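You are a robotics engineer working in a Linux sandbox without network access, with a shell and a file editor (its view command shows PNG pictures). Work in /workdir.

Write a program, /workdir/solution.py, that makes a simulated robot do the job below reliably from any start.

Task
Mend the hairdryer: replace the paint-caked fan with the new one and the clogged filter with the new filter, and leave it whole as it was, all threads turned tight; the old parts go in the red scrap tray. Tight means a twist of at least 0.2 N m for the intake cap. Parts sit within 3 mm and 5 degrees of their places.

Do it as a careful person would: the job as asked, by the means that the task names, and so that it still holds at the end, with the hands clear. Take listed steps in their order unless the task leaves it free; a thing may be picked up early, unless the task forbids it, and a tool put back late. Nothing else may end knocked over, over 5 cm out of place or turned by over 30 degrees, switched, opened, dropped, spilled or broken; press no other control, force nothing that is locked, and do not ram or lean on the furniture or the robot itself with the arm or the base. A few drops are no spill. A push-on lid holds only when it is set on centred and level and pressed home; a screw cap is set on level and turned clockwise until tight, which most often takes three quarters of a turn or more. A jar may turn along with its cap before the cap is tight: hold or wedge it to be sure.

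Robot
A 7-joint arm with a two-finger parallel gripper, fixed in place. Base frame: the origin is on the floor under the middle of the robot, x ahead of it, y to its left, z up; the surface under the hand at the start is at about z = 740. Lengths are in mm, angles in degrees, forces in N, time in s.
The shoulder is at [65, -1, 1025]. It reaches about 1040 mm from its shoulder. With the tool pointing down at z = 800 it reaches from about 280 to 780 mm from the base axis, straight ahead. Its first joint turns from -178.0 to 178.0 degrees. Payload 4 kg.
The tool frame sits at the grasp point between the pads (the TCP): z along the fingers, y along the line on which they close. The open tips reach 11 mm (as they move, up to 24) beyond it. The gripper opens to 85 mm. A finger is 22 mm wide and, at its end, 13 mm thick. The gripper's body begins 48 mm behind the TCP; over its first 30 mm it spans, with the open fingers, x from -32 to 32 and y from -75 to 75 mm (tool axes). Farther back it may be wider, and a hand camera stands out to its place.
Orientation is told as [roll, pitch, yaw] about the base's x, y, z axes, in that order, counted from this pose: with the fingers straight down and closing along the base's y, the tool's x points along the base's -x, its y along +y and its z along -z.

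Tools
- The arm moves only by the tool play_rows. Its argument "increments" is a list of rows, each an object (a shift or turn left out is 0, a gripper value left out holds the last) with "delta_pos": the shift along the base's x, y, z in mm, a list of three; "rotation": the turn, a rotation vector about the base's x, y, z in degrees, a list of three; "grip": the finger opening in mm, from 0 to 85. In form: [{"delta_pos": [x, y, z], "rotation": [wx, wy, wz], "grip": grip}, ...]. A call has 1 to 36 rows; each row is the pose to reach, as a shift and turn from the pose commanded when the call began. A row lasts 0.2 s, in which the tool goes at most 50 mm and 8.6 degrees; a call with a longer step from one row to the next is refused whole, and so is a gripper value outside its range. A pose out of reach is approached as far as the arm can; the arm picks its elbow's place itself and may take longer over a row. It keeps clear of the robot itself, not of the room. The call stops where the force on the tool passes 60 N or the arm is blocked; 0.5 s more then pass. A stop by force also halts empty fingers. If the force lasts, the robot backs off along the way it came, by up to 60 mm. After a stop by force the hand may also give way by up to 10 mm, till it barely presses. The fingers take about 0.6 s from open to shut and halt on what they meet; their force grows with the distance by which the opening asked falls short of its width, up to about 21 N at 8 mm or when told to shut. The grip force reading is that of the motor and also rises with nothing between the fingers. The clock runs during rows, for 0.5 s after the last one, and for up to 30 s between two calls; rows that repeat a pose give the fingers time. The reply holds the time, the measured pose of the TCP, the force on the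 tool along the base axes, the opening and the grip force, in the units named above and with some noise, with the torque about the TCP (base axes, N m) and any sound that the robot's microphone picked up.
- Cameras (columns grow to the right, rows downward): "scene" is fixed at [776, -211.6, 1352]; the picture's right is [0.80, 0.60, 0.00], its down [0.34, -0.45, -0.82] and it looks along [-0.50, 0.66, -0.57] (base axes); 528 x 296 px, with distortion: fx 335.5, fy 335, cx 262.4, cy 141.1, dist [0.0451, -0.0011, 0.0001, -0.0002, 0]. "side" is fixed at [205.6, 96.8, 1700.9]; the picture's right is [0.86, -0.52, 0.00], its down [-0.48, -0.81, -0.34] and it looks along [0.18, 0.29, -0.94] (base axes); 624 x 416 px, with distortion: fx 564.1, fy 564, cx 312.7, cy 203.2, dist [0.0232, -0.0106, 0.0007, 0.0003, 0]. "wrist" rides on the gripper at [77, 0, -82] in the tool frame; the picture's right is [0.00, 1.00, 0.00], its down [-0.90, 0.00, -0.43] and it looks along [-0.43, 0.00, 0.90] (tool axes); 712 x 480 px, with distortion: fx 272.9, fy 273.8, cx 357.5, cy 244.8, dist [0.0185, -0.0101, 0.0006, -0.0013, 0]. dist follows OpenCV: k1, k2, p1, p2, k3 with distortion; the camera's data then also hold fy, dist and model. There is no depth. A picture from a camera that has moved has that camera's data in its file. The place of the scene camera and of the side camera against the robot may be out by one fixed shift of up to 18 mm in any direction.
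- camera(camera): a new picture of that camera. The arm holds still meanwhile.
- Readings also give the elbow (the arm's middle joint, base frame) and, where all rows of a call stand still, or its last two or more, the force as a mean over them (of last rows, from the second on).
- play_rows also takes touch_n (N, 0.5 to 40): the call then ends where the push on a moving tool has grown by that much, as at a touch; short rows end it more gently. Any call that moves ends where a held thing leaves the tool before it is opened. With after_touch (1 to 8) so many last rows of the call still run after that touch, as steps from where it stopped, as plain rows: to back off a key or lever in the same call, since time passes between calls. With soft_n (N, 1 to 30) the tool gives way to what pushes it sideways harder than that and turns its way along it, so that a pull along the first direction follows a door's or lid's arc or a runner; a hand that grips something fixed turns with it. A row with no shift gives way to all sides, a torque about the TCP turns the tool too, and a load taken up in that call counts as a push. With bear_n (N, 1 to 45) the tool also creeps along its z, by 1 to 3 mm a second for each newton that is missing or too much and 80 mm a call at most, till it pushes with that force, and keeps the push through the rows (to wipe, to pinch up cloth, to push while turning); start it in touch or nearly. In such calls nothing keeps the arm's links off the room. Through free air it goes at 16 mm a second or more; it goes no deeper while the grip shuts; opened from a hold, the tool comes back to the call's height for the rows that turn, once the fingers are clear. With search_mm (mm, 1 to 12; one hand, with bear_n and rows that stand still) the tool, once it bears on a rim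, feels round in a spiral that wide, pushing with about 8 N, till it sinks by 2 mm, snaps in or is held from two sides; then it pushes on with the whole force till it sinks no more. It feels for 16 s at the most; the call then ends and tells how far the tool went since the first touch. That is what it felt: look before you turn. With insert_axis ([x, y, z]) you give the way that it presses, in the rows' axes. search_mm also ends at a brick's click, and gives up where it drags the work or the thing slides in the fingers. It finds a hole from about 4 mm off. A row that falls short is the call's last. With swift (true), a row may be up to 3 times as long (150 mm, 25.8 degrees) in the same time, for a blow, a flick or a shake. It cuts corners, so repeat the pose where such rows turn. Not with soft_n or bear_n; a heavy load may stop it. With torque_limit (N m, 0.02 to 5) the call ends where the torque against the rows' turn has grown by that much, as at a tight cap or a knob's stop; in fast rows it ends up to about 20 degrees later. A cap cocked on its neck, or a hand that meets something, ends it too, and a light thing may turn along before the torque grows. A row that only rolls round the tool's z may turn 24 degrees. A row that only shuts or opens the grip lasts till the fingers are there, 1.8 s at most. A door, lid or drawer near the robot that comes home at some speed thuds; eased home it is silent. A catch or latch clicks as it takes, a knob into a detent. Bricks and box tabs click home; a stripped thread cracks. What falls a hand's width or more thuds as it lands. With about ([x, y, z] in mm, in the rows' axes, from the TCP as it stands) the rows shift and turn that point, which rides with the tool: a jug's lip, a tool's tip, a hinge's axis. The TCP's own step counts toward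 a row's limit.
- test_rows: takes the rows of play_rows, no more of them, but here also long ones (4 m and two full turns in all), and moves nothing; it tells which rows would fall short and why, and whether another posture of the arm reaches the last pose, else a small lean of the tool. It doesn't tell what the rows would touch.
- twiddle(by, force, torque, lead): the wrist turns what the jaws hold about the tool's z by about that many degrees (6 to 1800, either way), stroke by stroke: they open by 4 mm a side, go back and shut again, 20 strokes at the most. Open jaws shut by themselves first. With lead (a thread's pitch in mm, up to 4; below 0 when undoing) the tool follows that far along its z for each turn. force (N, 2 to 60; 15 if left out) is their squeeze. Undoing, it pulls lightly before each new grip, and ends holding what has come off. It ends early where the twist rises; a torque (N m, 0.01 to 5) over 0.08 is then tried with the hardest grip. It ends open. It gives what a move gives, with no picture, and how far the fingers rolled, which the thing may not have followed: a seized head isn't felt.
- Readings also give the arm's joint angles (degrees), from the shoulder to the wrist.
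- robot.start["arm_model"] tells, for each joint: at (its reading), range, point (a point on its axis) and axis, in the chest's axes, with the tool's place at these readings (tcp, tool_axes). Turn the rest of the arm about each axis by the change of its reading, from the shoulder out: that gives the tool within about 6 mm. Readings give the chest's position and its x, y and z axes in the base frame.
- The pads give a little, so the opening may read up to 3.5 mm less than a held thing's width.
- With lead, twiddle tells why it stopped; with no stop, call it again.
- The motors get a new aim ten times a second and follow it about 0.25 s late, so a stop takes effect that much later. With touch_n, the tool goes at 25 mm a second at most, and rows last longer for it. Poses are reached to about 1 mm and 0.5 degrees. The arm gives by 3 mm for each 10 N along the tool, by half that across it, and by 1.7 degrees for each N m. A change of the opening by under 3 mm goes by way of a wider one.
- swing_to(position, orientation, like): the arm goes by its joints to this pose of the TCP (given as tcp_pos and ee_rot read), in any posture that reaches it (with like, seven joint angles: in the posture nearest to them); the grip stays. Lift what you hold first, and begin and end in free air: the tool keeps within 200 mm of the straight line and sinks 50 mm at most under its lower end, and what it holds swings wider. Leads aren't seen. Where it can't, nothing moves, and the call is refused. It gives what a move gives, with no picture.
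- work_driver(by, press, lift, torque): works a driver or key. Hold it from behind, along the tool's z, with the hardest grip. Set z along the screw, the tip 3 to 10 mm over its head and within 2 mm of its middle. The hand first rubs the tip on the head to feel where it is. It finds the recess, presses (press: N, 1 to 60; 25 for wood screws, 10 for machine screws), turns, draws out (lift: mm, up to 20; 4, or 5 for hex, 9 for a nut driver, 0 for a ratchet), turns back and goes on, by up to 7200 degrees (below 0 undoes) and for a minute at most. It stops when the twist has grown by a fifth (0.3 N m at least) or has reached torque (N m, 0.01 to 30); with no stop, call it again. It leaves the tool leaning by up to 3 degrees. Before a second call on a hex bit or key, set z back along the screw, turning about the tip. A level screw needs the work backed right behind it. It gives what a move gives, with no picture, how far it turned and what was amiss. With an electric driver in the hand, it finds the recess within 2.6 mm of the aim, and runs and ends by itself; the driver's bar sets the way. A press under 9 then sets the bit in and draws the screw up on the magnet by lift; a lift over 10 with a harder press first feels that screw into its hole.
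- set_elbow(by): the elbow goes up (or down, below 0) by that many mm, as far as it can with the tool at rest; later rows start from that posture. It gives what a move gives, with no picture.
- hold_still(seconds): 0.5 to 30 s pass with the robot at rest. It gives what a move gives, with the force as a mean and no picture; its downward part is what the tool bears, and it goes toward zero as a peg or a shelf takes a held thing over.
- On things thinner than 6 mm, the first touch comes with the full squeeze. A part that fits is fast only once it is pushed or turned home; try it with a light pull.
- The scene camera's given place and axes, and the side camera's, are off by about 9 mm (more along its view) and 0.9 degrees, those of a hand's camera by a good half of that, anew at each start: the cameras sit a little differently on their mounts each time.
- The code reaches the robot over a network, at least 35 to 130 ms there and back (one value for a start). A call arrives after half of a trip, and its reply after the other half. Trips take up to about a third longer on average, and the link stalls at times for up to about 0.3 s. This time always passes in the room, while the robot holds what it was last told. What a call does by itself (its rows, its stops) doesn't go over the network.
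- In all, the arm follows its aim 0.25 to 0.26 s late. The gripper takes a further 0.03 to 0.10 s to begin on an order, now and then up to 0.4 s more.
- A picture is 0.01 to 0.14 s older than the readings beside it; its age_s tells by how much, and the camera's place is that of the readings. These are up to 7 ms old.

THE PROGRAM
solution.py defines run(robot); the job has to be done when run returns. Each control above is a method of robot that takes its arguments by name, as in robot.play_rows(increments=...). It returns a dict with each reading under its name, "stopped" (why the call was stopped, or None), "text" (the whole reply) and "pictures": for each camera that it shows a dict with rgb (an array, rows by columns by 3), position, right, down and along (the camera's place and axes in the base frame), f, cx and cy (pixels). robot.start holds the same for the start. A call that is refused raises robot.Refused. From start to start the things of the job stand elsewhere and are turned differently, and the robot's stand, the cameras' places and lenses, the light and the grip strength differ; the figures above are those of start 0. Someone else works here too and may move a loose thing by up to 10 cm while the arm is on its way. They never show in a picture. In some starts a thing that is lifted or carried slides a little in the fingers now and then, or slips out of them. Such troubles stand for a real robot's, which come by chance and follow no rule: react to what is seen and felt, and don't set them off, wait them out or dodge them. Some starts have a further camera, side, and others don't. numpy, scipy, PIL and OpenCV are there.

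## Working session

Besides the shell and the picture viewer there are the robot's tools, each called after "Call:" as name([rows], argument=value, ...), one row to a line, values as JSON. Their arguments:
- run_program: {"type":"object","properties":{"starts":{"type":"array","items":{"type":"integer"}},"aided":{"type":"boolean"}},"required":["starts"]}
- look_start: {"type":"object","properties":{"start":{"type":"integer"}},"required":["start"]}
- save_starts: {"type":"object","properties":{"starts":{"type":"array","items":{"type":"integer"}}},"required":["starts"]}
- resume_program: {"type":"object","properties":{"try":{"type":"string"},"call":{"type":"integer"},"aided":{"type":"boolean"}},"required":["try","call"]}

Start 0 reads:
clock: 0.0
tcp_pos: [142.1, 348.3, 1089.1]
ee_rot: [0.0, 0.0, 0.0]
force: [0.4, -0.1, 0.4]
wrist_torque: [0.03, 0.01, -0.03]
gripper_width: 85.2
finger_force: 0.0
joint angles: [75.1, 6.4, -1.6, 91.7, 0.2, 81.9, 103.3]
elbow: [75.2, 45.4, 1442.8]
chest position: [0.2, 0.1, 1024.8]
chest axes: [[1.0, 0.0, 0.0], [0.0, 1.0, 0.0], [0.0, 0.0, 1.0]]
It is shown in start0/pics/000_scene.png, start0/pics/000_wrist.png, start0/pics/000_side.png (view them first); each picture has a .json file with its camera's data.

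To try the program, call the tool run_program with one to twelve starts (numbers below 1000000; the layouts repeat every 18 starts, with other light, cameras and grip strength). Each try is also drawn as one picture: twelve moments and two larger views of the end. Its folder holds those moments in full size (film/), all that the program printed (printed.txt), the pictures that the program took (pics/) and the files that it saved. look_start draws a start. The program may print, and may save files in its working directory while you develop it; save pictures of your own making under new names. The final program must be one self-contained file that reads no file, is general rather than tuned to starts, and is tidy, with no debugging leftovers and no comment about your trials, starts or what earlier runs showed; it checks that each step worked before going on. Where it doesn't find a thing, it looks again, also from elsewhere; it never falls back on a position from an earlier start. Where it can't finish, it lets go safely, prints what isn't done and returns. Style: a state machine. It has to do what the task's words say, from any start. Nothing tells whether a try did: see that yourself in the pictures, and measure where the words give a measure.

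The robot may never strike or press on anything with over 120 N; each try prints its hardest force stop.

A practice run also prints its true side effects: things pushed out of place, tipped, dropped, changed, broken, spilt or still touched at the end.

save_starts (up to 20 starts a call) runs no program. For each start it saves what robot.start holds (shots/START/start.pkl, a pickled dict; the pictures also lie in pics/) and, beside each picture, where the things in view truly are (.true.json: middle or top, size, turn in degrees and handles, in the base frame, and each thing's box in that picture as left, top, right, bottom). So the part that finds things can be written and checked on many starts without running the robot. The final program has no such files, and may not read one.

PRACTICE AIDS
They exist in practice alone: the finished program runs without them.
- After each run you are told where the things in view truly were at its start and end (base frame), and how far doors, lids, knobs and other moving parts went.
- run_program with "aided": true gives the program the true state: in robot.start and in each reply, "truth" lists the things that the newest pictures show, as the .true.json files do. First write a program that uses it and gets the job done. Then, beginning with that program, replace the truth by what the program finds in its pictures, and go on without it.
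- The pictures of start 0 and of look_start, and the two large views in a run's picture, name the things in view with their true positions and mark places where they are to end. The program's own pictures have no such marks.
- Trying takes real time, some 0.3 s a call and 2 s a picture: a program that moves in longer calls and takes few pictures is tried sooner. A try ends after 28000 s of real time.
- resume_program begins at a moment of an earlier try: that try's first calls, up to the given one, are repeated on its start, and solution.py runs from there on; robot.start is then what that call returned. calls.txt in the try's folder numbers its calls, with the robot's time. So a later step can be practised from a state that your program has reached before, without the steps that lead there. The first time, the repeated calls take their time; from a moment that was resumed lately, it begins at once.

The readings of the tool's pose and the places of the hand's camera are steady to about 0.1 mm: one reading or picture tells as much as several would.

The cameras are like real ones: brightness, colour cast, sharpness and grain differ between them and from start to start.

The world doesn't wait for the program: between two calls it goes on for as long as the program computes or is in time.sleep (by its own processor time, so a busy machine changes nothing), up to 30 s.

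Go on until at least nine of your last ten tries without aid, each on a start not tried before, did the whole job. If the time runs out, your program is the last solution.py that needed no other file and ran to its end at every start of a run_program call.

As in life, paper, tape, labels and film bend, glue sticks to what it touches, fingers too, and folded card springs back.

```bash
cd /workdir; ls -laR . | head -50; cat start0/pics/*.json; nproc; free -g; python3 -V
```

```text
.:
total 16
drwxr-xr-x  4 agent agent 4096 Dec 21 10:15 .
drwxr-xr-x 22 root  root  4096 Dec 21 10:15 ..
drwxr-xr-x  2 agent agent 4096 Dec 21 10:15 pics
drwxr-xr-x  3 agent agent 4096 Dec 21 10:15 start0

./pics:
total 8
drwxr-xr-x 2 agent agent 4096 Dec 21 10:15 .
drwxr-xr-x 4 agent agent 4096 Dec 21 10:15 ..

./start0:
total 12
drwxr-xr-x 3 agent agent 4096 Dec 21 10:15 .
drwxr-xr-x 4 agent agent 4096 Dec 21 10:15 ..
drwxr-xr-x 2 agent agent 4096 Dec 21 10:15 pics

./start0/pics:
total 996
drwxr-xr-x 2 agent agent   4096 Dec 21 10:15 .
drwxr-xr-x 3 agent agent   4096 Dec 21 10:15 ..
-rw-r--r-- 1 agent agent    275 Jan  1  1970 000_scene.json
-rw-r--r-- 1 agent agent 221641 Jan  1  1970 000_scene.png
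-rw-r--r-- 1 agent agent    272 Jan  1  1970 000_side.json
-rw-r--r-- 1 agent agent 321964 Jan  1  1970 000_side.png
-rw-r--r-- 1 agent agent    270 Jan  1  1970 000_wrist.json
-rw-r--r-- 1 agent agent 448010 Jan  1  1970 000_wrist.png
{"position": [776.0, -211.6, 1352.0], "right": [0.7968, 0.6042, 0.0], "down": [0.3424, -0.4515, -0.8239], "along": [-0.4978, 0.6565, -0.5667], "f": 335.5, "cx": 262.4, "cy": 141.1, "fy": 335.0, "dist": [0.0451, -0.0011, 0.0001, -0.0002, 0], "model": "radial", "age_s": 0.058}{"position": [205.6, 96.8, 1700.9], "right": [0.8568, -0.5157, 0.0], "down": [-0.4848, -0.8053, -0.3413], "along": [0.176, 0.2924, -0.9399], "f": 564.1, "cx": 312.7, "cy": 203.2, "fy": 564.0, "dist": [0.0232, -0.0106, 0.0007, 0.0003, 0], "model": "radial", "age_s": 0.098}{"position": [64.6, 347.3, 1170.8], "right": [0.0008, 1.0, 0.0008], "down": [0.9025, -0.001, 0.4305], "along": [0.4305, 0.0004, -0.9025], "f": 272.9, "cx": 357.5, "cy": 244.8, "fy": 273.8, "dist": [0.0185, -0.0101, 0.0006, -0.0013, 0], "model": "radial", "age_s": 0.021}2
               total        used        free      shared  buff/cache   available
Mem:               3           0           3           0           0           3
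Swap:              0           0           0
Python 3.13.15
```

View /workdir/start0/pics/000_scene.png

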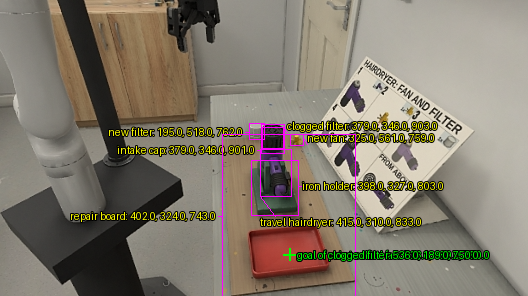

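View /workdir/start0/pics/000_wrist.png

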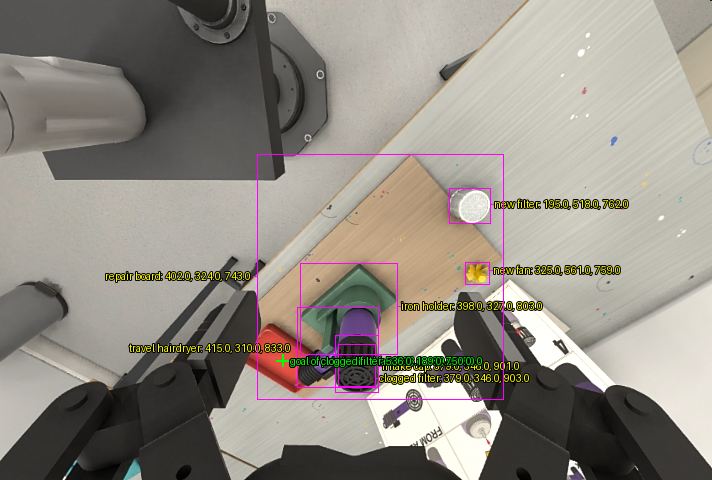

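View /workdir/start0/pics/000_side.png

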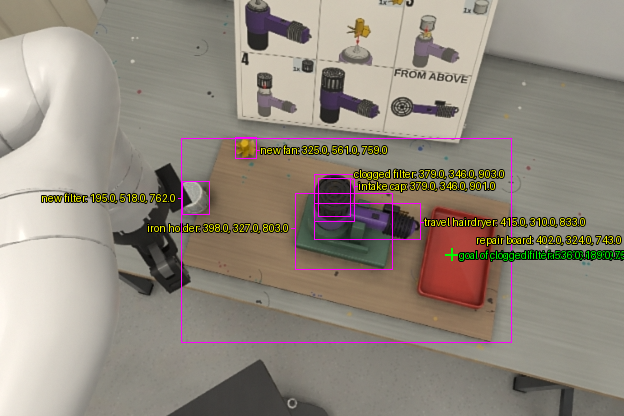

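Call:
save_starts(starts=[0,1,2,3,4,5,6,7,8,9,10,11,12,13,14,15,16,17])

```text
shots/0: start.pkl, pics/000_scene.true.json, pics/000_wrist.true.json, pics/000_side.true.json
shots/1: start.pkl, pics/000_scene.true.json, pics/000_wrist.true.json, pics/000_side.true.json
shots/2: start.pkl, pics/000_scene.true.json, pics/000_wrist.true.json, pics/000_side.true.json
shots/3: start.pkl, pics/000_scene.true.json, pics/000_wrist.true.json, pics/000_side.true.json
shots/4: start.pkl, pics/000_scene.true.json, pics/000_wrist.true.json, pics/000_side.true.json
shots/5: start.pkl, pics/000_scene.true.json, pics/000_wrist.true.json, pics/000_side.true.json
shots/6: start.pkl, pics/000_scene.true.json, pics/000_wrist.true.json, pics/000_side.true.json
shots/7: start.pkl, pics/000_scene.true.json, pics/000_wrist.true.json, pics/000_side.true.json
shots/8: start.pkl, pics/000_scene.true.json, pics/000_wrist.true.json, pics/000_side.true.json
shots/9: start.pkl, pics/000_scene.true.json, pics/000_wrist.true.json, pics/000_side.true.json
shots/10: start.pkl, pics/000_scene.true.json, pics/000_wrist.true.json, pics/000_side.true.json
shots/11: start.pkl, pics/000_scene.true.json, pics/000_wrist.true.json, pics/000_side.true.json
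shots/12: start.pkl, pics/000_scene.true.json, pics/000_wrist.true.json, pics/000_side.true.json
shots/13: start.pkl, pics/000_scene.true.json, pics/000_wrist.true.json, pics/000_side.true.json
shots/14: start.pkl, pics/000_scene.true.json, pics/000_wrist.true.json, pics/000_side.true.json
shots/15: start.pkl, pics/000_scene.true.json, pics/000_wrist.true.json, pics/000_side.true.json
shots/16: start.pkl, pics/000_scene.true.json, pics/000_wrist.true.json, pics/000_side.true.json
shots/17: start.pkl, pics/000_scene.true.json, pics/000_wrist.true.json, pics/000_side.true.json
```

Call:
look_start(start=1)

```text
clock: 0.0
tcp_pos: [230.2, 297.7, 1135.7]
ee_rot: [0.0, 0.0, 0.0]
force: [-0.7, 0.5, -0.2]
wrist_torque: [0.0, 0.04, 0.0]
gripper_width: 85.5
finger_force: 0.1
joint angles: [59.0, 3.9, -1.1, 86.0, 0.1, 90.1, 119.9]
elbow: [79.7, 23.4, 1443.9]
chest position: [-0.1, -0.1, 1024.8]
chest axes: [[1.0, 0.0, 0.0], [0.0, 1.0, 0.0], [0.0, 0.0, 1.0]]
pictures: runs/002_start1/pics/000_scene.png, runs/002_start1/pics/000_wrist.png, runs/002_start1/pics/000_side.png
```

```bash
cd /workdir; ls -R shots/0; for f in shots/0/pics/*.true.json; do echo $f; cat $f; echo; done; python3 -c "
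import pickle
s=pickle.load(open('shots/0/start.pkl','rb'))
for k,v in s.items():
    if k=='pictures':
        for c,p in v.items(): print(c,{a:(b if a!='rgb' else b.shape) for a,b in p.items()})
    else: print(k,repr(v))
"
```

```text
shots/0:
pics
start.pkl

shots/0/pics:
000_scene.json
000_scene.png
000_scene.true.json
000_side.json
000_side.png
000_side.true.json
000_wrist.json
000_wrist.png
000_wrist.true.json
shots/0/pics/000_scene.true.json
{"time_s": 0.0, "things": [{"name": "new fan", "centre": [325.0, 561.0, 759.0], "size": [38.0, 39.0, 26.0], "yaw": -1.0, "tilt": 0, "foot_top_z": [746.0, 772.0], "box": [290, 134, 303, 145]}, {"name": "new filter", "centre": [195.0, 518.0, 762.0], "size": [48.0, 48.0, 37.0], "yaw": -135.0, "tilt": 10, "foot_top_z": [740.0, 785.0], "box": [249, 123, 264, 139]}, {"name": "intake cap", "centre": [379.0, 346.0, 901.0], "size": [58.0, 58.0, 49.0], "yaw": -45.0, "tilt": 2, "foot_top_z": [876.0, 926.0], "box": [261, 124, 284, 153]}, {"name": "clogged filter", "centre": [379.0, 346.0, 903.0], "size": [48.0, 48.0, 37.0], "yaw": -45.0, "tilt": 2, "foot_top_z": [884.0, 922.0], "box": [262, 127, 283, 148]}, {"name": "red scrap tray", "top": [536.0, 189.0, 750.0], "size": [100.0, 150.0], "yaw": -45.0}, {"name": "travel hairdryer", "centre": [415.0, 310.0, 833.0], "size": [164.0, 58.0, 133.0], "yaw": -45.0, "tilt": 2, "foot_top_z": [765.0, 902.0], "box": [260, 149, 291, 196]}, {"name": "iron holder", "centre": [398.0, 327.0, 803.0], "size": [160.0, 100.0, 114.0], "yaw": -45.0, "tilt": 0, "foot_top_z": [746.0, 860.0], "box": [251, 160, 298, 215]}, {"name": "repair board", "centre": [402.0, 324.0, 743.0], "size": [540.0, 250.0, 6.0], "yaw": -45.0, "tilt": 0, "foot_top_z": [740.0, 746.0], "box": [222, 134, 355, 297]}]}
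shots/0/pics/000_side.true.json
{"time_s": 0.0, "things": [{"name": "new fan", "centre": [325.0, 561.0, 759.0], "size": [38.0, 39.0, 26.0], "yaw": -1.0, "tilt": 0, "foot_top_z": [746.0, 772.0], "box": [235, 137, 256, 158]}, {"name": "new filter", "centre": [195.0, 518.0, 762.0], "size": [48.0, 48.0, 37.0], "yaw": -135.0, "tilt": 10, "foot_top_z": [740.0, 785.0], "box": [182, 181, 209, 214]}, {"name": "intake cap", "centre": [379.0, 346.0, 901.0], "size": [58.0, 58.0, 49.0], "yaw": -45.0, "tilt": 2, "foot_top_z": [876.0, 926.0], "box": [314, 174, 354, 221]}, {"name": "clogged filter", "centre": [379.0, 346.0, 903.0], "size": [48.0, 48.0, 37.0], "yaw": -45.0, "tilt": 2, "foot_top_z": [884.0, 922.0], "box": [318, 178, 350, 216]}, {"name": "red scrap tray", "top": [536.0, 189.0, 750.0], "size": [100.0, 150.0], "yaw": -45.0}, {"name": "travel hairdryer", "centre": [415.0, 310.0, 833.0], "size": [164.0, 58.0, 133.0], "yaw": -45.0, "tilt": 2, "foot_top_z": [765.0, 902.0], "box": [314, 203, 420, 239]}, {"name": "iron holder", "centre": [398.0, 327.0, 803.0], "size": [160.0, 100.0, 114.0], "yaw": -45.0, "tilt": 0, "foot_top_z": [746.0, 860.0], "box": [295, 193, 392, 269]}, {"name": "repair board", "centre": [402.0, 324.0, 743.0], "size": [540.0, 250.0, 6.0], "yaw": -45.0, "tilt": 0, "foot_top_z": [740.0, 746.0], "box": [181, 138, 511, 342]}]}
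shots/0/pics/000_wrist.true.json
{"time_s": 0.0, "things": [{"name": "new fan", "centre": [325.0, 561.0, 759.0], "size": [38.0, 39.0, 26.0], "yaw": -1.0, "tilt": 0, "foot_top_z": [746.0, 772.0], "box": [465, 262, 489, 284]}, {"name": "new filter", "centre": [195.0, 518.0, 762.0], "size": [48.0, 48.0, 37.0], "yaw": -135.0, "tilt": 10, "foot_top_z": [740.0, 785.0], "box": [449, 188, 490, 223]}, {"name": "intake cap", "centre": [379.0, 346.0, 901.0], "size": [58.0, 58.0, 49.0], "yaw": -45.0, "tilt": 2, "foot_top_z": [876.0, 926.0], "box": [335, 335, 378, 392]}, {"name": "clogged filter", "centre": [379.0, 346.0, 903.0], "size": [48.0, 48.0, 37.0], "yaw": -45.0, "tilt": 2, "foot_top_z": [884.0, 922.0], "box": [338, 344, 375, 386]}, {"name": "red scrap tray", "top": [536.0, 189.0, 750.0], "size": [100.0, 150.0], "yaw": -45.0}, {"name": "travel hairdryer", "centre": [415.0, 310.0, 833.0], "size": [164.0, 58.0, 133.0], "yaw": -45.0, "tilt": 2, "foot_top_z": [765.0, 902.0], "box": [297, 307, 378, 387]}, {"name": "iron holder", "centre": [398.0, 327.0, 803.0], "size": [160.0, 100.0, 114.0], "yaw": -45.0, "tilt": 0, "foot_top_z": [746.0, 860.0], "box": [300, 263, 397, 354]}, {"name": "repair board", "centre": [402.0, 324.0, 743.0], "size": [540.0, 250.0, 6.0], "yaw": -45.0, "tilt": 0, "foot_top_z": [740.0, 746.0], "box": [257, 154, 503, 399]}]}
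stopped None
text 'clock: 0.0\ntcp_pos: [142.1, 348.3, 1089.1]\nee_rot: [0.0, 0.0, 0.0]\nforce: [0.4, -0.1, 0.4]\nwrist_torque: [0.03, 0.01, -0.03]\ngripper_width: 85.2\nfinger_force: 0.0\njoint angles: [75.1, 6.4, -1.6, 91.7, 0.2, 81.9, 103.3]\nelbow: [75.2, 45.4, 1442.8]\nchest position: [0.2, 0.1, 1024.8]\nchest axes: [[1.0, 0.0, 0.0], [0.0, 1.0, 0.0], [0.0, 0.0, 1.0]]'
clock 0.0
tcp_pos [142.1, 348.3, 1089.1]
ee_rot [0.0, 0.0, 0.0]
force [0.4, -0.1, 0.4]
wrist_torque [0.03, 0.01, -0.03]
gripper_width 85.2
finger_force 0.0
joint angles [75.1, 6.4, -1.6, 91.7, 0.2, 81.9, 103.3]
elbow [75.2, 45.4, 1442.8]
chest position [0.2, 0.1, 1024.8]
chest axes [[1.0, 0.0, 0.0], [0.0, 1.0, 0.0], [0.0, 0.0, 1.0]]
scene {'position': array([ 776. , -211.6, 1352. ]), 'right': array([0.7968, 0.6042, 0.    ]), 'down': array([ 0.3424, -0.4515, -0.8239]), 'along': array([-0.4978,  0.6565, -0.5667]), 'f': 335.5, 'cx': 262.4, 'cy': 141.1, 'fy': 335.0, 'dist': array([ 0.0451, -0.0011,  0.0001, -0.0002,  0.    ]), 'model': 'radial', 'age_s': 0.058, 'rgb': (296, 528, 3)}
wrist {'position': array([  64.6,  347.3, 1170.8]), 'right': array([8.e-04, 1.e+00, 8.e-04]), 'down': array([ 0.9025, -0.001 ,  0.4305]), 'along': array([ 4.305e-01,  4.000e-04, -9.025e-01]), 'f': 272.9, 'cx': 357.5, 'cy': 244.8, 'fy': 273.8, 'dist': array([ 0.0185, -0.0101,  0.0006, -0.0013,  0.    ]), 'model': 'radial', 'age_s': 0.021, 'rgb': (480, 712, 3)}
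side {'position': array([ 205.6,   96.8, 1700.9]), 'right': array([ 0.8568, -0.5157,  0.    ]), 'down': array([-0.4848, -0.8053, -0.3413]), 'along': array([ 0.176 ,  0.2924, -0.9399]), 'f': 564.1, 'cx': 312.7, 'cy': 203.2, 'fy': 564.0, 'dist': array([ 0.0232, -0.0106,  0.0007,  0.0003,  0.    ]), 'model': 'radial', 'age_s': 0.098, 'rgb': (416, 624, 3)}
arm_model {'at': [75.14, 6.41, -1.56, 91.71, 0.17, 81.88, 103.28], 'range': [[-175.0, 175.0], [-126.0, 126.0], [-175.0, 175.0], [2.0, 145.0], [-175.0, 175.0], [-117.0, 117.0], [-175.0, 175.0]], 'point': [[60.0, 0.0, -128.4], [65.2, -1.4, 0.0], [77.4, 19.7, 209.1], [77.2, 43.8, 418.2], [118.4, 246.1, 388.8], [142.3, 348.2, 373.8], [142.1, 348.3, 206.3]], 'axis': [[0.0, 0.0, 1.0], [-0.9666, 0.2565, 0.0], [-0.0286, -0.1079, -0.9938], [-0.9732, 0.2301, 0.003], [-0.2274, -0.9635, 0.1411], [-0.9733, 0.2297, 0.0001], [0.0001, -0.0002, 1.0]], 'slides': [False, False, False, False, False, False, False], 'tcp': [142.1, 348.3, 64.3], 'tool_axes': [[-1.0, 0.0, 0.0001], [0.0, 1.0, 0.0002], [-0.0001, 0.0002, -1.0]]}
```

View /workdir/runs/002_start1/pics/000_wrist.png

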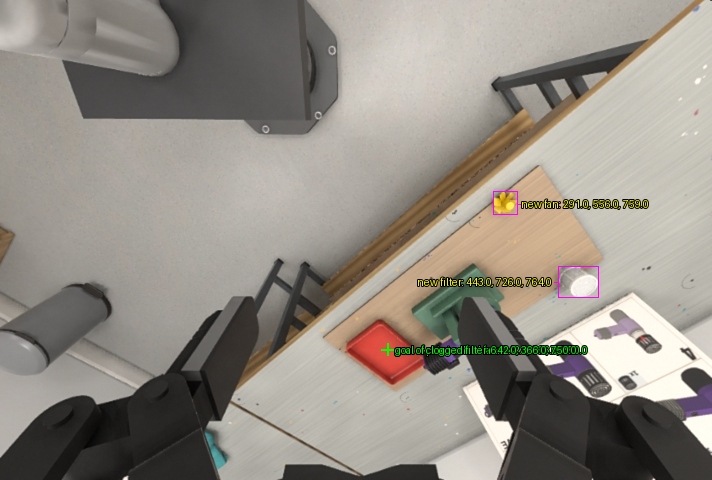

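```bash
cd /workdir; cat > tab.py <<'E'
import json,glob,pickle,numpy as np,cv2,sys
ims={'scene':[],'wrist':[],'side':[]}
for s in range(18):
    T={}
    for f in glob.glob(f'shots/{s}/pics/*.true.json'):
        for t in json.load(open(f))['things']: T[t['name']]=t
    st=pickle.load(open(f'shots/{s}/start.pkl','rb'))
    print('== start',s,st['tcp_pos'],st['ee_rot'],list(st['pictures']),st['chest position'],st['joint angles'])
    for n,t in T.items():
        print('   ',n,t.get('centre',t.get('top')),t['size'],t['yaw'],t.get('tilt'),t.get('foot_top_z'))
    for c in ims:
        if c in st['pictures']:
            im=st['pictures'][c]['rgb'][:,:,::-1].copy()
            im=cv2.resize(im,(528,340))
            cv2.putText(im,str(s),(5,25),0,1,(0,0,255),2)
            ims[c].append(im)
for c,l in ims.items():
    while len(l)%9: l.append(l[0]*0)
    for k in range(len(l)//9):
        cv2.imwrite(f'pics/m_{c}{k}.png',np.vstack([np.hstack(l[k*9+i*3:k*9+i*3+3]) for i in range(3)]))
E
python3 tab.py
```

```text
== start 0 [142.1, 348.3, 1089.1] [0.0, 0.0, 0.0] ['scene', 'wrist', 'side'] [0.2, 0.1, 1024.8] [75.1, 6.4, -1.6, 91.7, 0.2, 81.9, 103.3]
    new fan [325.0, 561.0, 759.0] [38.0, 39.0, 26.0] -1.0 0 [746.0, 772.0]
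    new filter [195.0, 518.0, 762.0] [48.0, 48.0, 37.0] -135.0 10 [740.0, 785.0]
    intake cap [379.0, 346.0, 901.0] [58.0, 58.0, 49.0] -45.0 2 [876.0, 926.0]
    clogged filter [379.0, 346.0, 903.0] [48.0, 48.0, 37.0] -45.0 2 [884.0, 922.0]
    red scrap tray [536.0, 189.0, 750.0] [100.0, 150.0] -45.0 None None
    travel hairdryer [415.0, 310.0, 833.0] [164.0, 58.0, 133.0] -45.0 2 [765.0, 902.0]
    iron holder [398.0, 327.0, 803.0] [160.0, 100.0, 114.0] -45.0 0 [746.0, 860.0]
    repair board [402.0, 324.0, 743.0] [540.0, 250.0, 6.0] -45.0 0 [740.0, 746.0]
== start 1 [230.2, 297.7, 1135.7] [0.0, 0.0, 0.0] ['scene', 'wrist', 'side'] [-0.1, -0.1, 1024.8] [59.0, 3.9, -1.1, 86.0, 0.1, 90.1, 119.9]
    new fan [291.0, 556.0, 759.0] [38.0, 39.0, 26.0] -154.0 0 [746.0, 772.0]
    new filter [443.0, 726.0, 764.0] [48.0, 48.0, 37.0] -57.0 0 [746.0, 783.0]
    intake cap [485.0, 523.0, 901.0] [58.0, 58.0, 49.0] -45.0 2 [876.0, 926.0]
    clogged filter [485.0, 523.0, 903.0] [48.0, 48.0, 37.0] -45.0 2 [884.0, 922.0]
    red scrap tray [642.0, 366.0, 750.0] [100.0, 150.0] -45.0 None None
== start 2 [417.9, 192.1, 1100.1] [-0.1, 0.0, 0.0] ['scene', 'wrist', 'side'] [-0.2, 0.0, 1024.7] [0.7, 16.2, -37.6, 81.0, 9.9, 86.1, 142.2]
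    new fan [187.0, 465.0, 759.0] [38.0, 39.0, 26.0] 53.0 0 [746.0, 772.0]
    new filter [260.0, 595.0, 764.0] [48.0, 48.0, 37.0] -61.0 0 [746.0, 783.0]
    intake cap [309.0, 488.0, 901.0] [58.0, 58.0, 49.0] -45.0 2 [876.0, 926.0]
    clogged filter [309.0, 488.0, 903.0] [48.0, 48.0, 37.0] -45.0 2 [884.0, 922.0]
    red scrap tray [465.0, 331.0, 750.0] [100.0, 150.0] -45.0 None None
    scrap tray [465.0, 331.0, 757.0] [110.0, 160.0, 22.0] -45.0 0 [746.0, 768.0]
    travel hairdryer [345.0, 452.0, 833.0] [164.0, 58.0, 133.0] -45.0 2 [765.0, 902.0]
    iron holder [327.0, 469.0, 803.0] [160.0, 100.0, 114.0] -45.0 0 [746.0, 860.0]
== start 3 [367.8, 79.0, 1152.4] [0.0, 0.0, 0.0] ['scene', 'wrist', 'side'] [-0.1, -0.0, 1024.9] [116.2, -21.1, 74.5, 88.1, 20.5, 97.3, 139.9]
    new fan [250.0, 424.0, 759.0] [38.0, 39.0, 26.0] -125.0 0 [746.0, 772.0]
    new filter [232.0, 571.0, 764.0] [48.0, 48.0, 37.0] -11.0 0 [746.0, 783.0]
    intake cap [344.0, 452.0, 901.0] [58.0, 58.0, 49.0] -45.0 2 [876.0, 926.0]
    clogged filter [344.0, 452.0, 903.0] [48.0, 48.0, 37.0] -45.0 2 [884.0, 922.0]
    red scrap tray [501.0, 296.0, 750.0] [100.0, 150.0] -45.0 None None
== start 4 [-2.4, 376.1, 1150.1] [0.1, 0.0, 0.0] ['scene', 'wrist', 'side'] [0.0, -0.0, 1024.9] [101.2, 9.1, 2.4, 77.3, -0.4, 93.5, 81.2]
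    new fan [223.0, 354.0, 759.0] [38.0, 39.0, 26.0] 101.0 0 [746.0, 772.0]
    new filter [204.0, 587.0, 764.0] [48.0, 48.0, 37.0] 114.0 0 [746.0, 783.0]
    intake cap [309.0, 417.0, 901.0] [58.0, 58.0, 49.0] -45.0 2 [876.0, 926.0]
    clogged filter [309.0, 417.0, 903.0] [48.0, 48.0, 37.0] -45.0 2 [884.0, 922.0]
    red scrap tray [465.0, 260.0, 750.0] [100.0, 150.0] -45.0 None None
== start 5 [185.2, 327.5, 1126.4] [0.0, 0.0, 0.0] ['scene', 'wrist', 'side'] [0.1, -0.0, 1024.8] [68.8, 5.0, 0.0, 86.5, 0.0, 88.5, 111.1]
    new fan [155.0, 471.0, 757.0] [38.0, 39.0, 26.0] -82.0 16 [738.0, 777.0]
    new filter [349.0, 477.0, 764.0] [48.0, 48.0, 37.0] -87.0 0 [746.0, 783.0]
    intake cap [379.0, 346.0, 901.0] [58.0, 58.0, 49.0] -45.0 2 [876.0, 926.0]
    clogged filter [379.0, 346.0, 903.0] [48.0, 48.0, 37.0] -45.0 2 [884.0, 922.0]
    red scrap tray [536.0, 189.0, 750.0] [100.0, 150.0] -45.0 None None
    travel hairdryer [415.0, 310.0, 833.0] [164.0, 58.0, 133.0] -45.0 2 [765.0, 902.0]
    iron holder [398.0, 327.0, 803.0] [160.0, 100.0, 114.0] -45.0 0 [746.0, 860.0]
    repair board [402.0, 324.0, 743.0] [540.0, 250.0, 6.0] -45.0 0 [740.0, 746.0]
== start 6 [99.8, 362.8, 1162.9] [0.0, 0.0, 0.0] ['scene', 'wrist', 'side'] [-0.2, 0.2, 1024.7] [84.4, 7.0, 1.0, 77.5, -0.1, 95.5, 96.6]
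    new fan [219.0, 359.0, 759.0] [38.0, 39.0, 26.0] -126.0 0 [746.0, 772.0]
    new filter [218.0, 444.0, 764.0] [48.0, 48.0, 37.0] 136.0 0 [746.0, 783.0]
    intake cap [344.0, 382.0, 901.0] [58.0, 58.0, 49.0] -45.0 2 [876.0, 926.0]
    clogged filter [344.0, 382.0, 903.0] [48.0, 48.0, 37.0] -45.0 2 [884.0, 922.0]
    red scrap tray [501.0, 225.0, 750.0] [100.0, 150.0] -45.0 None None
    travel hairdryer [380.0, 346.0, 833.0] [164.0, 58.0, 133.0] -45.0 2 [765.0, 902.0]
== start 7 [312.4, 337.4, 1078.2] [0.0, 0.0, 0.0] ['scene', 'wrist', 'side'] [0.0, -0.1, 1025.0] [53.2, 15.1, 0.3, 82.8, -0.1, 82.1, 127.1]
    new fan [146.0, 441.0, 759.0] [38.0, 39.0, 26.0] -8.0 0 [746.0, 772.0]
    new filter [272.0, 530.0, 764.0] [48.0, 48.0, 37.0] -150.0 0 [746.0, 783.0]
    intake cap [309.0, 417.0, 901.0] [58.0, 58.0, 49.0] -45.0 2 [876.0, 926.0]
    clogged filter [309.0, 417.0, 903.0] [48.0, 48.0, 37.0] -45.0 2 [884.0, 922.0]
    red scrap tray [465.0, 260.0, 750.0] [100.0, 150.0] -45.0 None None
    travel hairdryer [345.0, 381.0, 833.0] [164.0, 58.0, 133.0] -45.0 2 [765.0, 902.0]
    iron holder [327.0, 398.0, 803.0] [160.0, 100.0, 114.0] -45.0 0 [746.0, 860.0]
    repair board [331.0, 395.0, 743.0] [540.0, 250.0, 6.0] -45.0 0 [740.0, 746.0]
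    scrap tray [465.0, 260.0, 757.0] [110.0, 160.0, 22.0] -45.0 0 [746.0, 768.0]
    hairdryer leaflet [505.0, 593.0, 873.0] [420.0, 193.0, 265.0] -41.0 0 [740.0, 1005.0]
== start 8 [207.4, 313.8, 1106.9] [0.0, 0.0, 0.0] ['scene', 'wrist', 'side'] [-0.1, -0.1, 1024.8] [64.2, 4.6, -0.5, 90.5, 0.0, 84.9, 115.3]
    new fan [245.0, 411.0, 759.0] [38.0, 39.0, 26.0] -52.0 0 [746.0, 772.0]
    new filter [174.0, 458.0, 764.0] [48.0, 48.0, 37.0] -63.0 0 [746.0, 783.0]
    intake cap [344.0, 452.0, 901.0] [58.0, 58.0, 49.0] -45.0 2 [876.0, 926.0]
    clogged filter [344.0, 452.0, 903.0] [48.0, 48.0, 37.0] -45.0 2 [884.0, 922.0]
    red scrap tray [501.0, 296.0, 750.0] [100.0, 150.0] -45.0 None None
    travel hairdryer [380.0, 416.0, 833.0] [164.0, 58.0, 133.0] -45.0 2 [765.0, 902.0]
    iron holder [363.0, 433.0, 803.0] [160.0, 100.0, 114.0] -45.0 0 [746.0, 860.0]
    repair board [366.0, 430.0, 743.0] [540.0, 250.0, 6.0] -45.0 0 [740.0, 746.0]
== start 9 [237.6, 291.6, 1122.7] [0.0, 0.0, 0.0] ['scene', 'wrist', 'side'] [-0.2, 0.0, 1024.8] [56.4, 3.8, -2.2, 88.5, 0.1, 87.7, 121.4]
    new fan [381.0, 561.0, 759.0] [38.0, 39.0, 26.0] 156.0 0 [746.0, 772.0]
    new filter [296.0, 484.0, 764.0] [48.0, 48.0, 37.0] -1.0 0 [746.0, 783.0]
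    intake cap [415.0, 452.0, 901.0] [58.0, 58.0, 49.0] -45.0 2 [876.0, 926.0]
    clogged filter [415.0, 452.0, 903.0] [48.0, 48.0, 37.0] -45.0 2 [884.0, 922.0]
    red scrap tray [571.0, 296.0, 750.0] [100.0, 150.0] -45.0 None None
    travel hairdryer [451.0, 416.0, 833.0] [164.0, 58.0, 133.0] -45.0 2 [765.0, 902.0]
    iron holder [433.0, 433.0, 803.0] [160.0, 100.0, 114.0] -45.0 0 [746.0, 860.0]
== start 10 [290.4, 239.0, 1147.1] [0.0, 0.0, 0.0] ['scene', 'wrist', 'side'] [0.0, -0.0, 1024.9] [44.7, 2.5, -1.1, 85.5, 0.0, 92.0, 134.1]
    new fan [268.0, 467.0, 759.0] [38.0, 39.0, 26.0] 145.0 0 [746.0, 772.0]
    new filter [282.0, 543.0, 762.0] [48.0, 48.0, 37.0] -51.0 8 [740.0, 784.0]
    intake cap [450.0, 346.0, 901.0] [58.0, 58.0, 49.0] -45.0 2 [876.0, 926.0]
    clogged filter [450.0, 346.0, 903.0] [48.0, 48.0, 37.0] -45.0 2 [884.0, 922.0]
    red scrap tray [607.0, 189.0, 750.0] [100.0, 150.0] -45.0 None None
    travel hairdryer [486.0, 310.0, 833.0] [164.0, 58.0, 133.0] -45.0 2 [765.0, 902.0]
    iron holder [469.0, 327.0, 803.0] [160.0, 100.0, 114.0] -45.0 0 [746.0, 860.0]
== start 11 [9.5, 376.2, 1149.9] [0.0, 0.0, 0.0] ['scene', 'wrist', 'side'] [0.0, -0.1, 1024.6] [99.6, 8.9, 2.6, 77.6, -0.4, 93.5, 83.1]
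    new fan [211.0, 600.0, 757.0] [38.0, 39.0, 26.0] -66.0 16 [738.0, 776.0]
    new filter [290.0, 622.0, 764.0] [48.0, 48.0, 37.0] 83.0 0 [746.0, 783.0]
    intake cap [450.0, 488.0, 901.0] [58.0, 58.0, 49.0] -45.0 2 [876.0, 926.0]
    clogged filter [450.0, 488.0, 903.0] [48.0, 48.0, 37.0] -45.0 2 [884.0, 922.0]
    red scrap tray [607.0, 331.0, 750.0] [100.0, 150.0] -45.0 None None
== start 12 [194.2, 322.4, 1098.9] [0.0, 0.0, 0.0] ['scene', 'wrist', 'side'] [0.1, 0.1, 1024.9] [67.1, 5.0, 0.0, 91.5, 0.0, 83.5, 112.8]
    new fan [342.0, 651.0, 759.0] [38.0, 39.0, 26.0] 142.0 0 [746.0, 772.0]
    new filter [395.0, 585.0, 764.0] [48.0, 48.0, 37.0] -113.0 0 [746.0, 783.0]
    intake cap [450.0, 488.0, 901.0] [58.0, 58.0, 49.0] -45.0 2 [876.0, 926.0]
    clogged filter [450.0, 488.0, 903.0] [48.0, 48.0, 37.0] -45.0 2 [884.0, 922.0]
    red scrap tray [607.0, 331.0, 750.0] [100.0, 150.0] -45.0 None None
    travel hairdryer [486.0, 452.0, 833.0] [164.0, 58.0, 133.0] -45.0 2 [765.0, 902.0]
== start 13 [396.6, 232.6, 1104.9] [0.0, 0.0, 0.0] ['scene', 'wrist', 'side'] [-0.1, -0.0, 1024.8] [23.0, 13.9, -15.2, 80.2, 3.6, 86.4, 141.9]
    new fan [309.0, 554.0, 757.0] [38.0, 39.0, 26.0] -33.0 15 [739.0, 776.0]
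    new filter [446.0, 520.0, 764.0] [48.0, 48.0, 37.0] 41.0 0 [746.0, 783.0]
    intake cap [521.0, 417.0, 901.0] [58.0, 58.0, 49.0] -45.0 2 [876.0, 926.0]
    clogged filter [521.0, 417.0, 903.0] [48.0, 48.0, 37.0] -45.0 2 [884.0, 922.0]
    red scrap tray [677.0, 260.0, 750.0] [100.0, 150.0] -45.0 None None
    travel hairdryer [557.0, 381.0, 833.0] [164.0, 58.0, 133.0] -45.0 2 [765.0, 902.0]
    iron holder [540.0, 398.0, 803.0] [160.0, 100.0, 114.0] -45.0 0 [746.0, 860.0]
    repair board [543.0, 395.0, 743.0] [540.0, 250.0, 6.0] -45.0 0 [740.0, 746.0]
== start 14 [462.4, -19.1, 1072.7] [0.0, -0.1, -0.1] ['scene', 'wrist', 'side'] [-0.1, -0.1, 1024.9] [-51.3, 37.3, -88.5, 85.4, 37.4, 92.7, 145.2]
    new fan [543.0, 378.0, 759.0] [38.0, 39.0, 26.0] -55.0 0 [746.0, 772.0]
    new filter [492.0, 441.0, 764.0] [48.0, 48.0, 37.0] 129.0 0 [746.0, 783.0]
    intake cap [450.0, 346.0, 901.0] [58.0, 58.0, 49.0] -45.0 2 [876.0, 926.0]
    clogged filter [450.0, 346.0, 903.0] [48.0, 48.0, 37.0] -45.0 2 [884.0, 922.0]
    red scrap tray [607.0, 189.0, 750.0] [100.0, 150.0] -45.0 None None
    scrap tray [607.0, 189.0, 757.0] [110.0, 160.0, 22.0] -45.0 0 [746.0, 768.0]
    travel hairdryer [486.0, 310.0, 833.0] [164.0, 58.0, 133.0] -45.0 2 [765.0, 902.0]
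== start 15 [282.8, 378.7, 1074.8] [0.0, 0.0, 0.0] ['scene', 'wrist', 'side'] [-0.1, -0.1, 1024.8] [60.8, 17.7, 2.1, 79.9, -0.6, 82.4, 121.3]
    new fan [316.0, 392.0, 759.0] [38.0, 39.0, 26.0] 139.0 0 [746.0, 772.0]
    new filter [277.0, 454.0, 764.0] [48.0, 48.0, 37.0] -165.0 0 [746.0, 783.0]
    intake cap [450.0, 417.0, 901.0] [58.0, 58.0, 49.0] -45.0 2 [876.0, 926.0]
    clogged filter [450.0, 417.0, 903.0] [48.0, 48.0, 37.0] -45.0 2 [884.0, 922.0]
    red scrap tray [607.0, 260.0, 750.0] [100.0, 150.0] -45.0 None None
    travel hairdryer [486.0, 381.0, 833.0] [164.0, 58.0, 133.0] -45.0 2 [765.0, 902.0]
    iron holder [469.0, 398.0, 803.0] [160.0, 100.0, 114.0] -45.0 0 [746.0, 860.0]
    repair board [472.0, 395.0, 743.0] [540.0, 250.0, 6.0] -45.0 0 [740.0, 746.0]
== start 16 [398.6, 162.1, 1137.5] [0.0, 0.0, 0.0] ['scene', 'wrist', 'side'] [-0.0, -0.1, 1024.7] [3.0, 10.0, -27.8, 79.8, 4.7, 91.2, 149.7]
    new fan [233.0, 662.0, 759.0] [38.0, 39.0, 26.0] -165.0 0 [746.0, 772.0]
    new filter [325.0, 684.0, 764.0] [48.0, 48.0, 37.0] -138.0 0 [746.0, 783.0]
    intake cap [450.0, 559.0, 901.0] [58.0, 58.0, 49.0] -45.0 2 [876.0, 926.0]
    clogged filter [450.0, 558.0, 903.0] [48.0, 48.0, 37.0] -45.0 2 [884.0, 922.0]
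    red scrap tray [607.0, 402.0, 750.0] [100.0, 150.0] -45.0 None None
== start 17 [359.8, 286.0, 1164.3] [0.0, 0.0, 0.0] ['scene', 'wrist', 'side'] [-0.0, 0.0, 1024.9] [42.8, 14.2, -1.0, 68.3, 0.2, 97.5, 136.3]
    new fan [294.0, 741.0, 759.0] [38.0, 39.0, 26.0] -169.0 0 [746.0, 772.0]
    new filter [284.0, 621.0, 764.0] [48.0, 48.0, 37.0] -108.0 0 [746.0, 783.0]
    intake cap [344.0, 523.0, 901.0] [58.0, 58.0, 49.0] -45.0 2 [876.0, 926.0]
    clogged filter [344.0, 523.0, 903.0] [48.0, 48.0, 37.0] -45.0 2 [884.0, 922.0]
    red scrap tray [501.0, 366.0, 750.0] [100.0, 150.0] -45.0 None None
    travel hairdryer [380.0, 487.0, 833.0] [164.0, 58.0, 133.0] -45.0 2 [765.0, 902.0]
    scrap tray [501.0, 366.0, 757.0] [110.0, 160.0, 22.0] -45.0 0 [746.0, 768.0]
```

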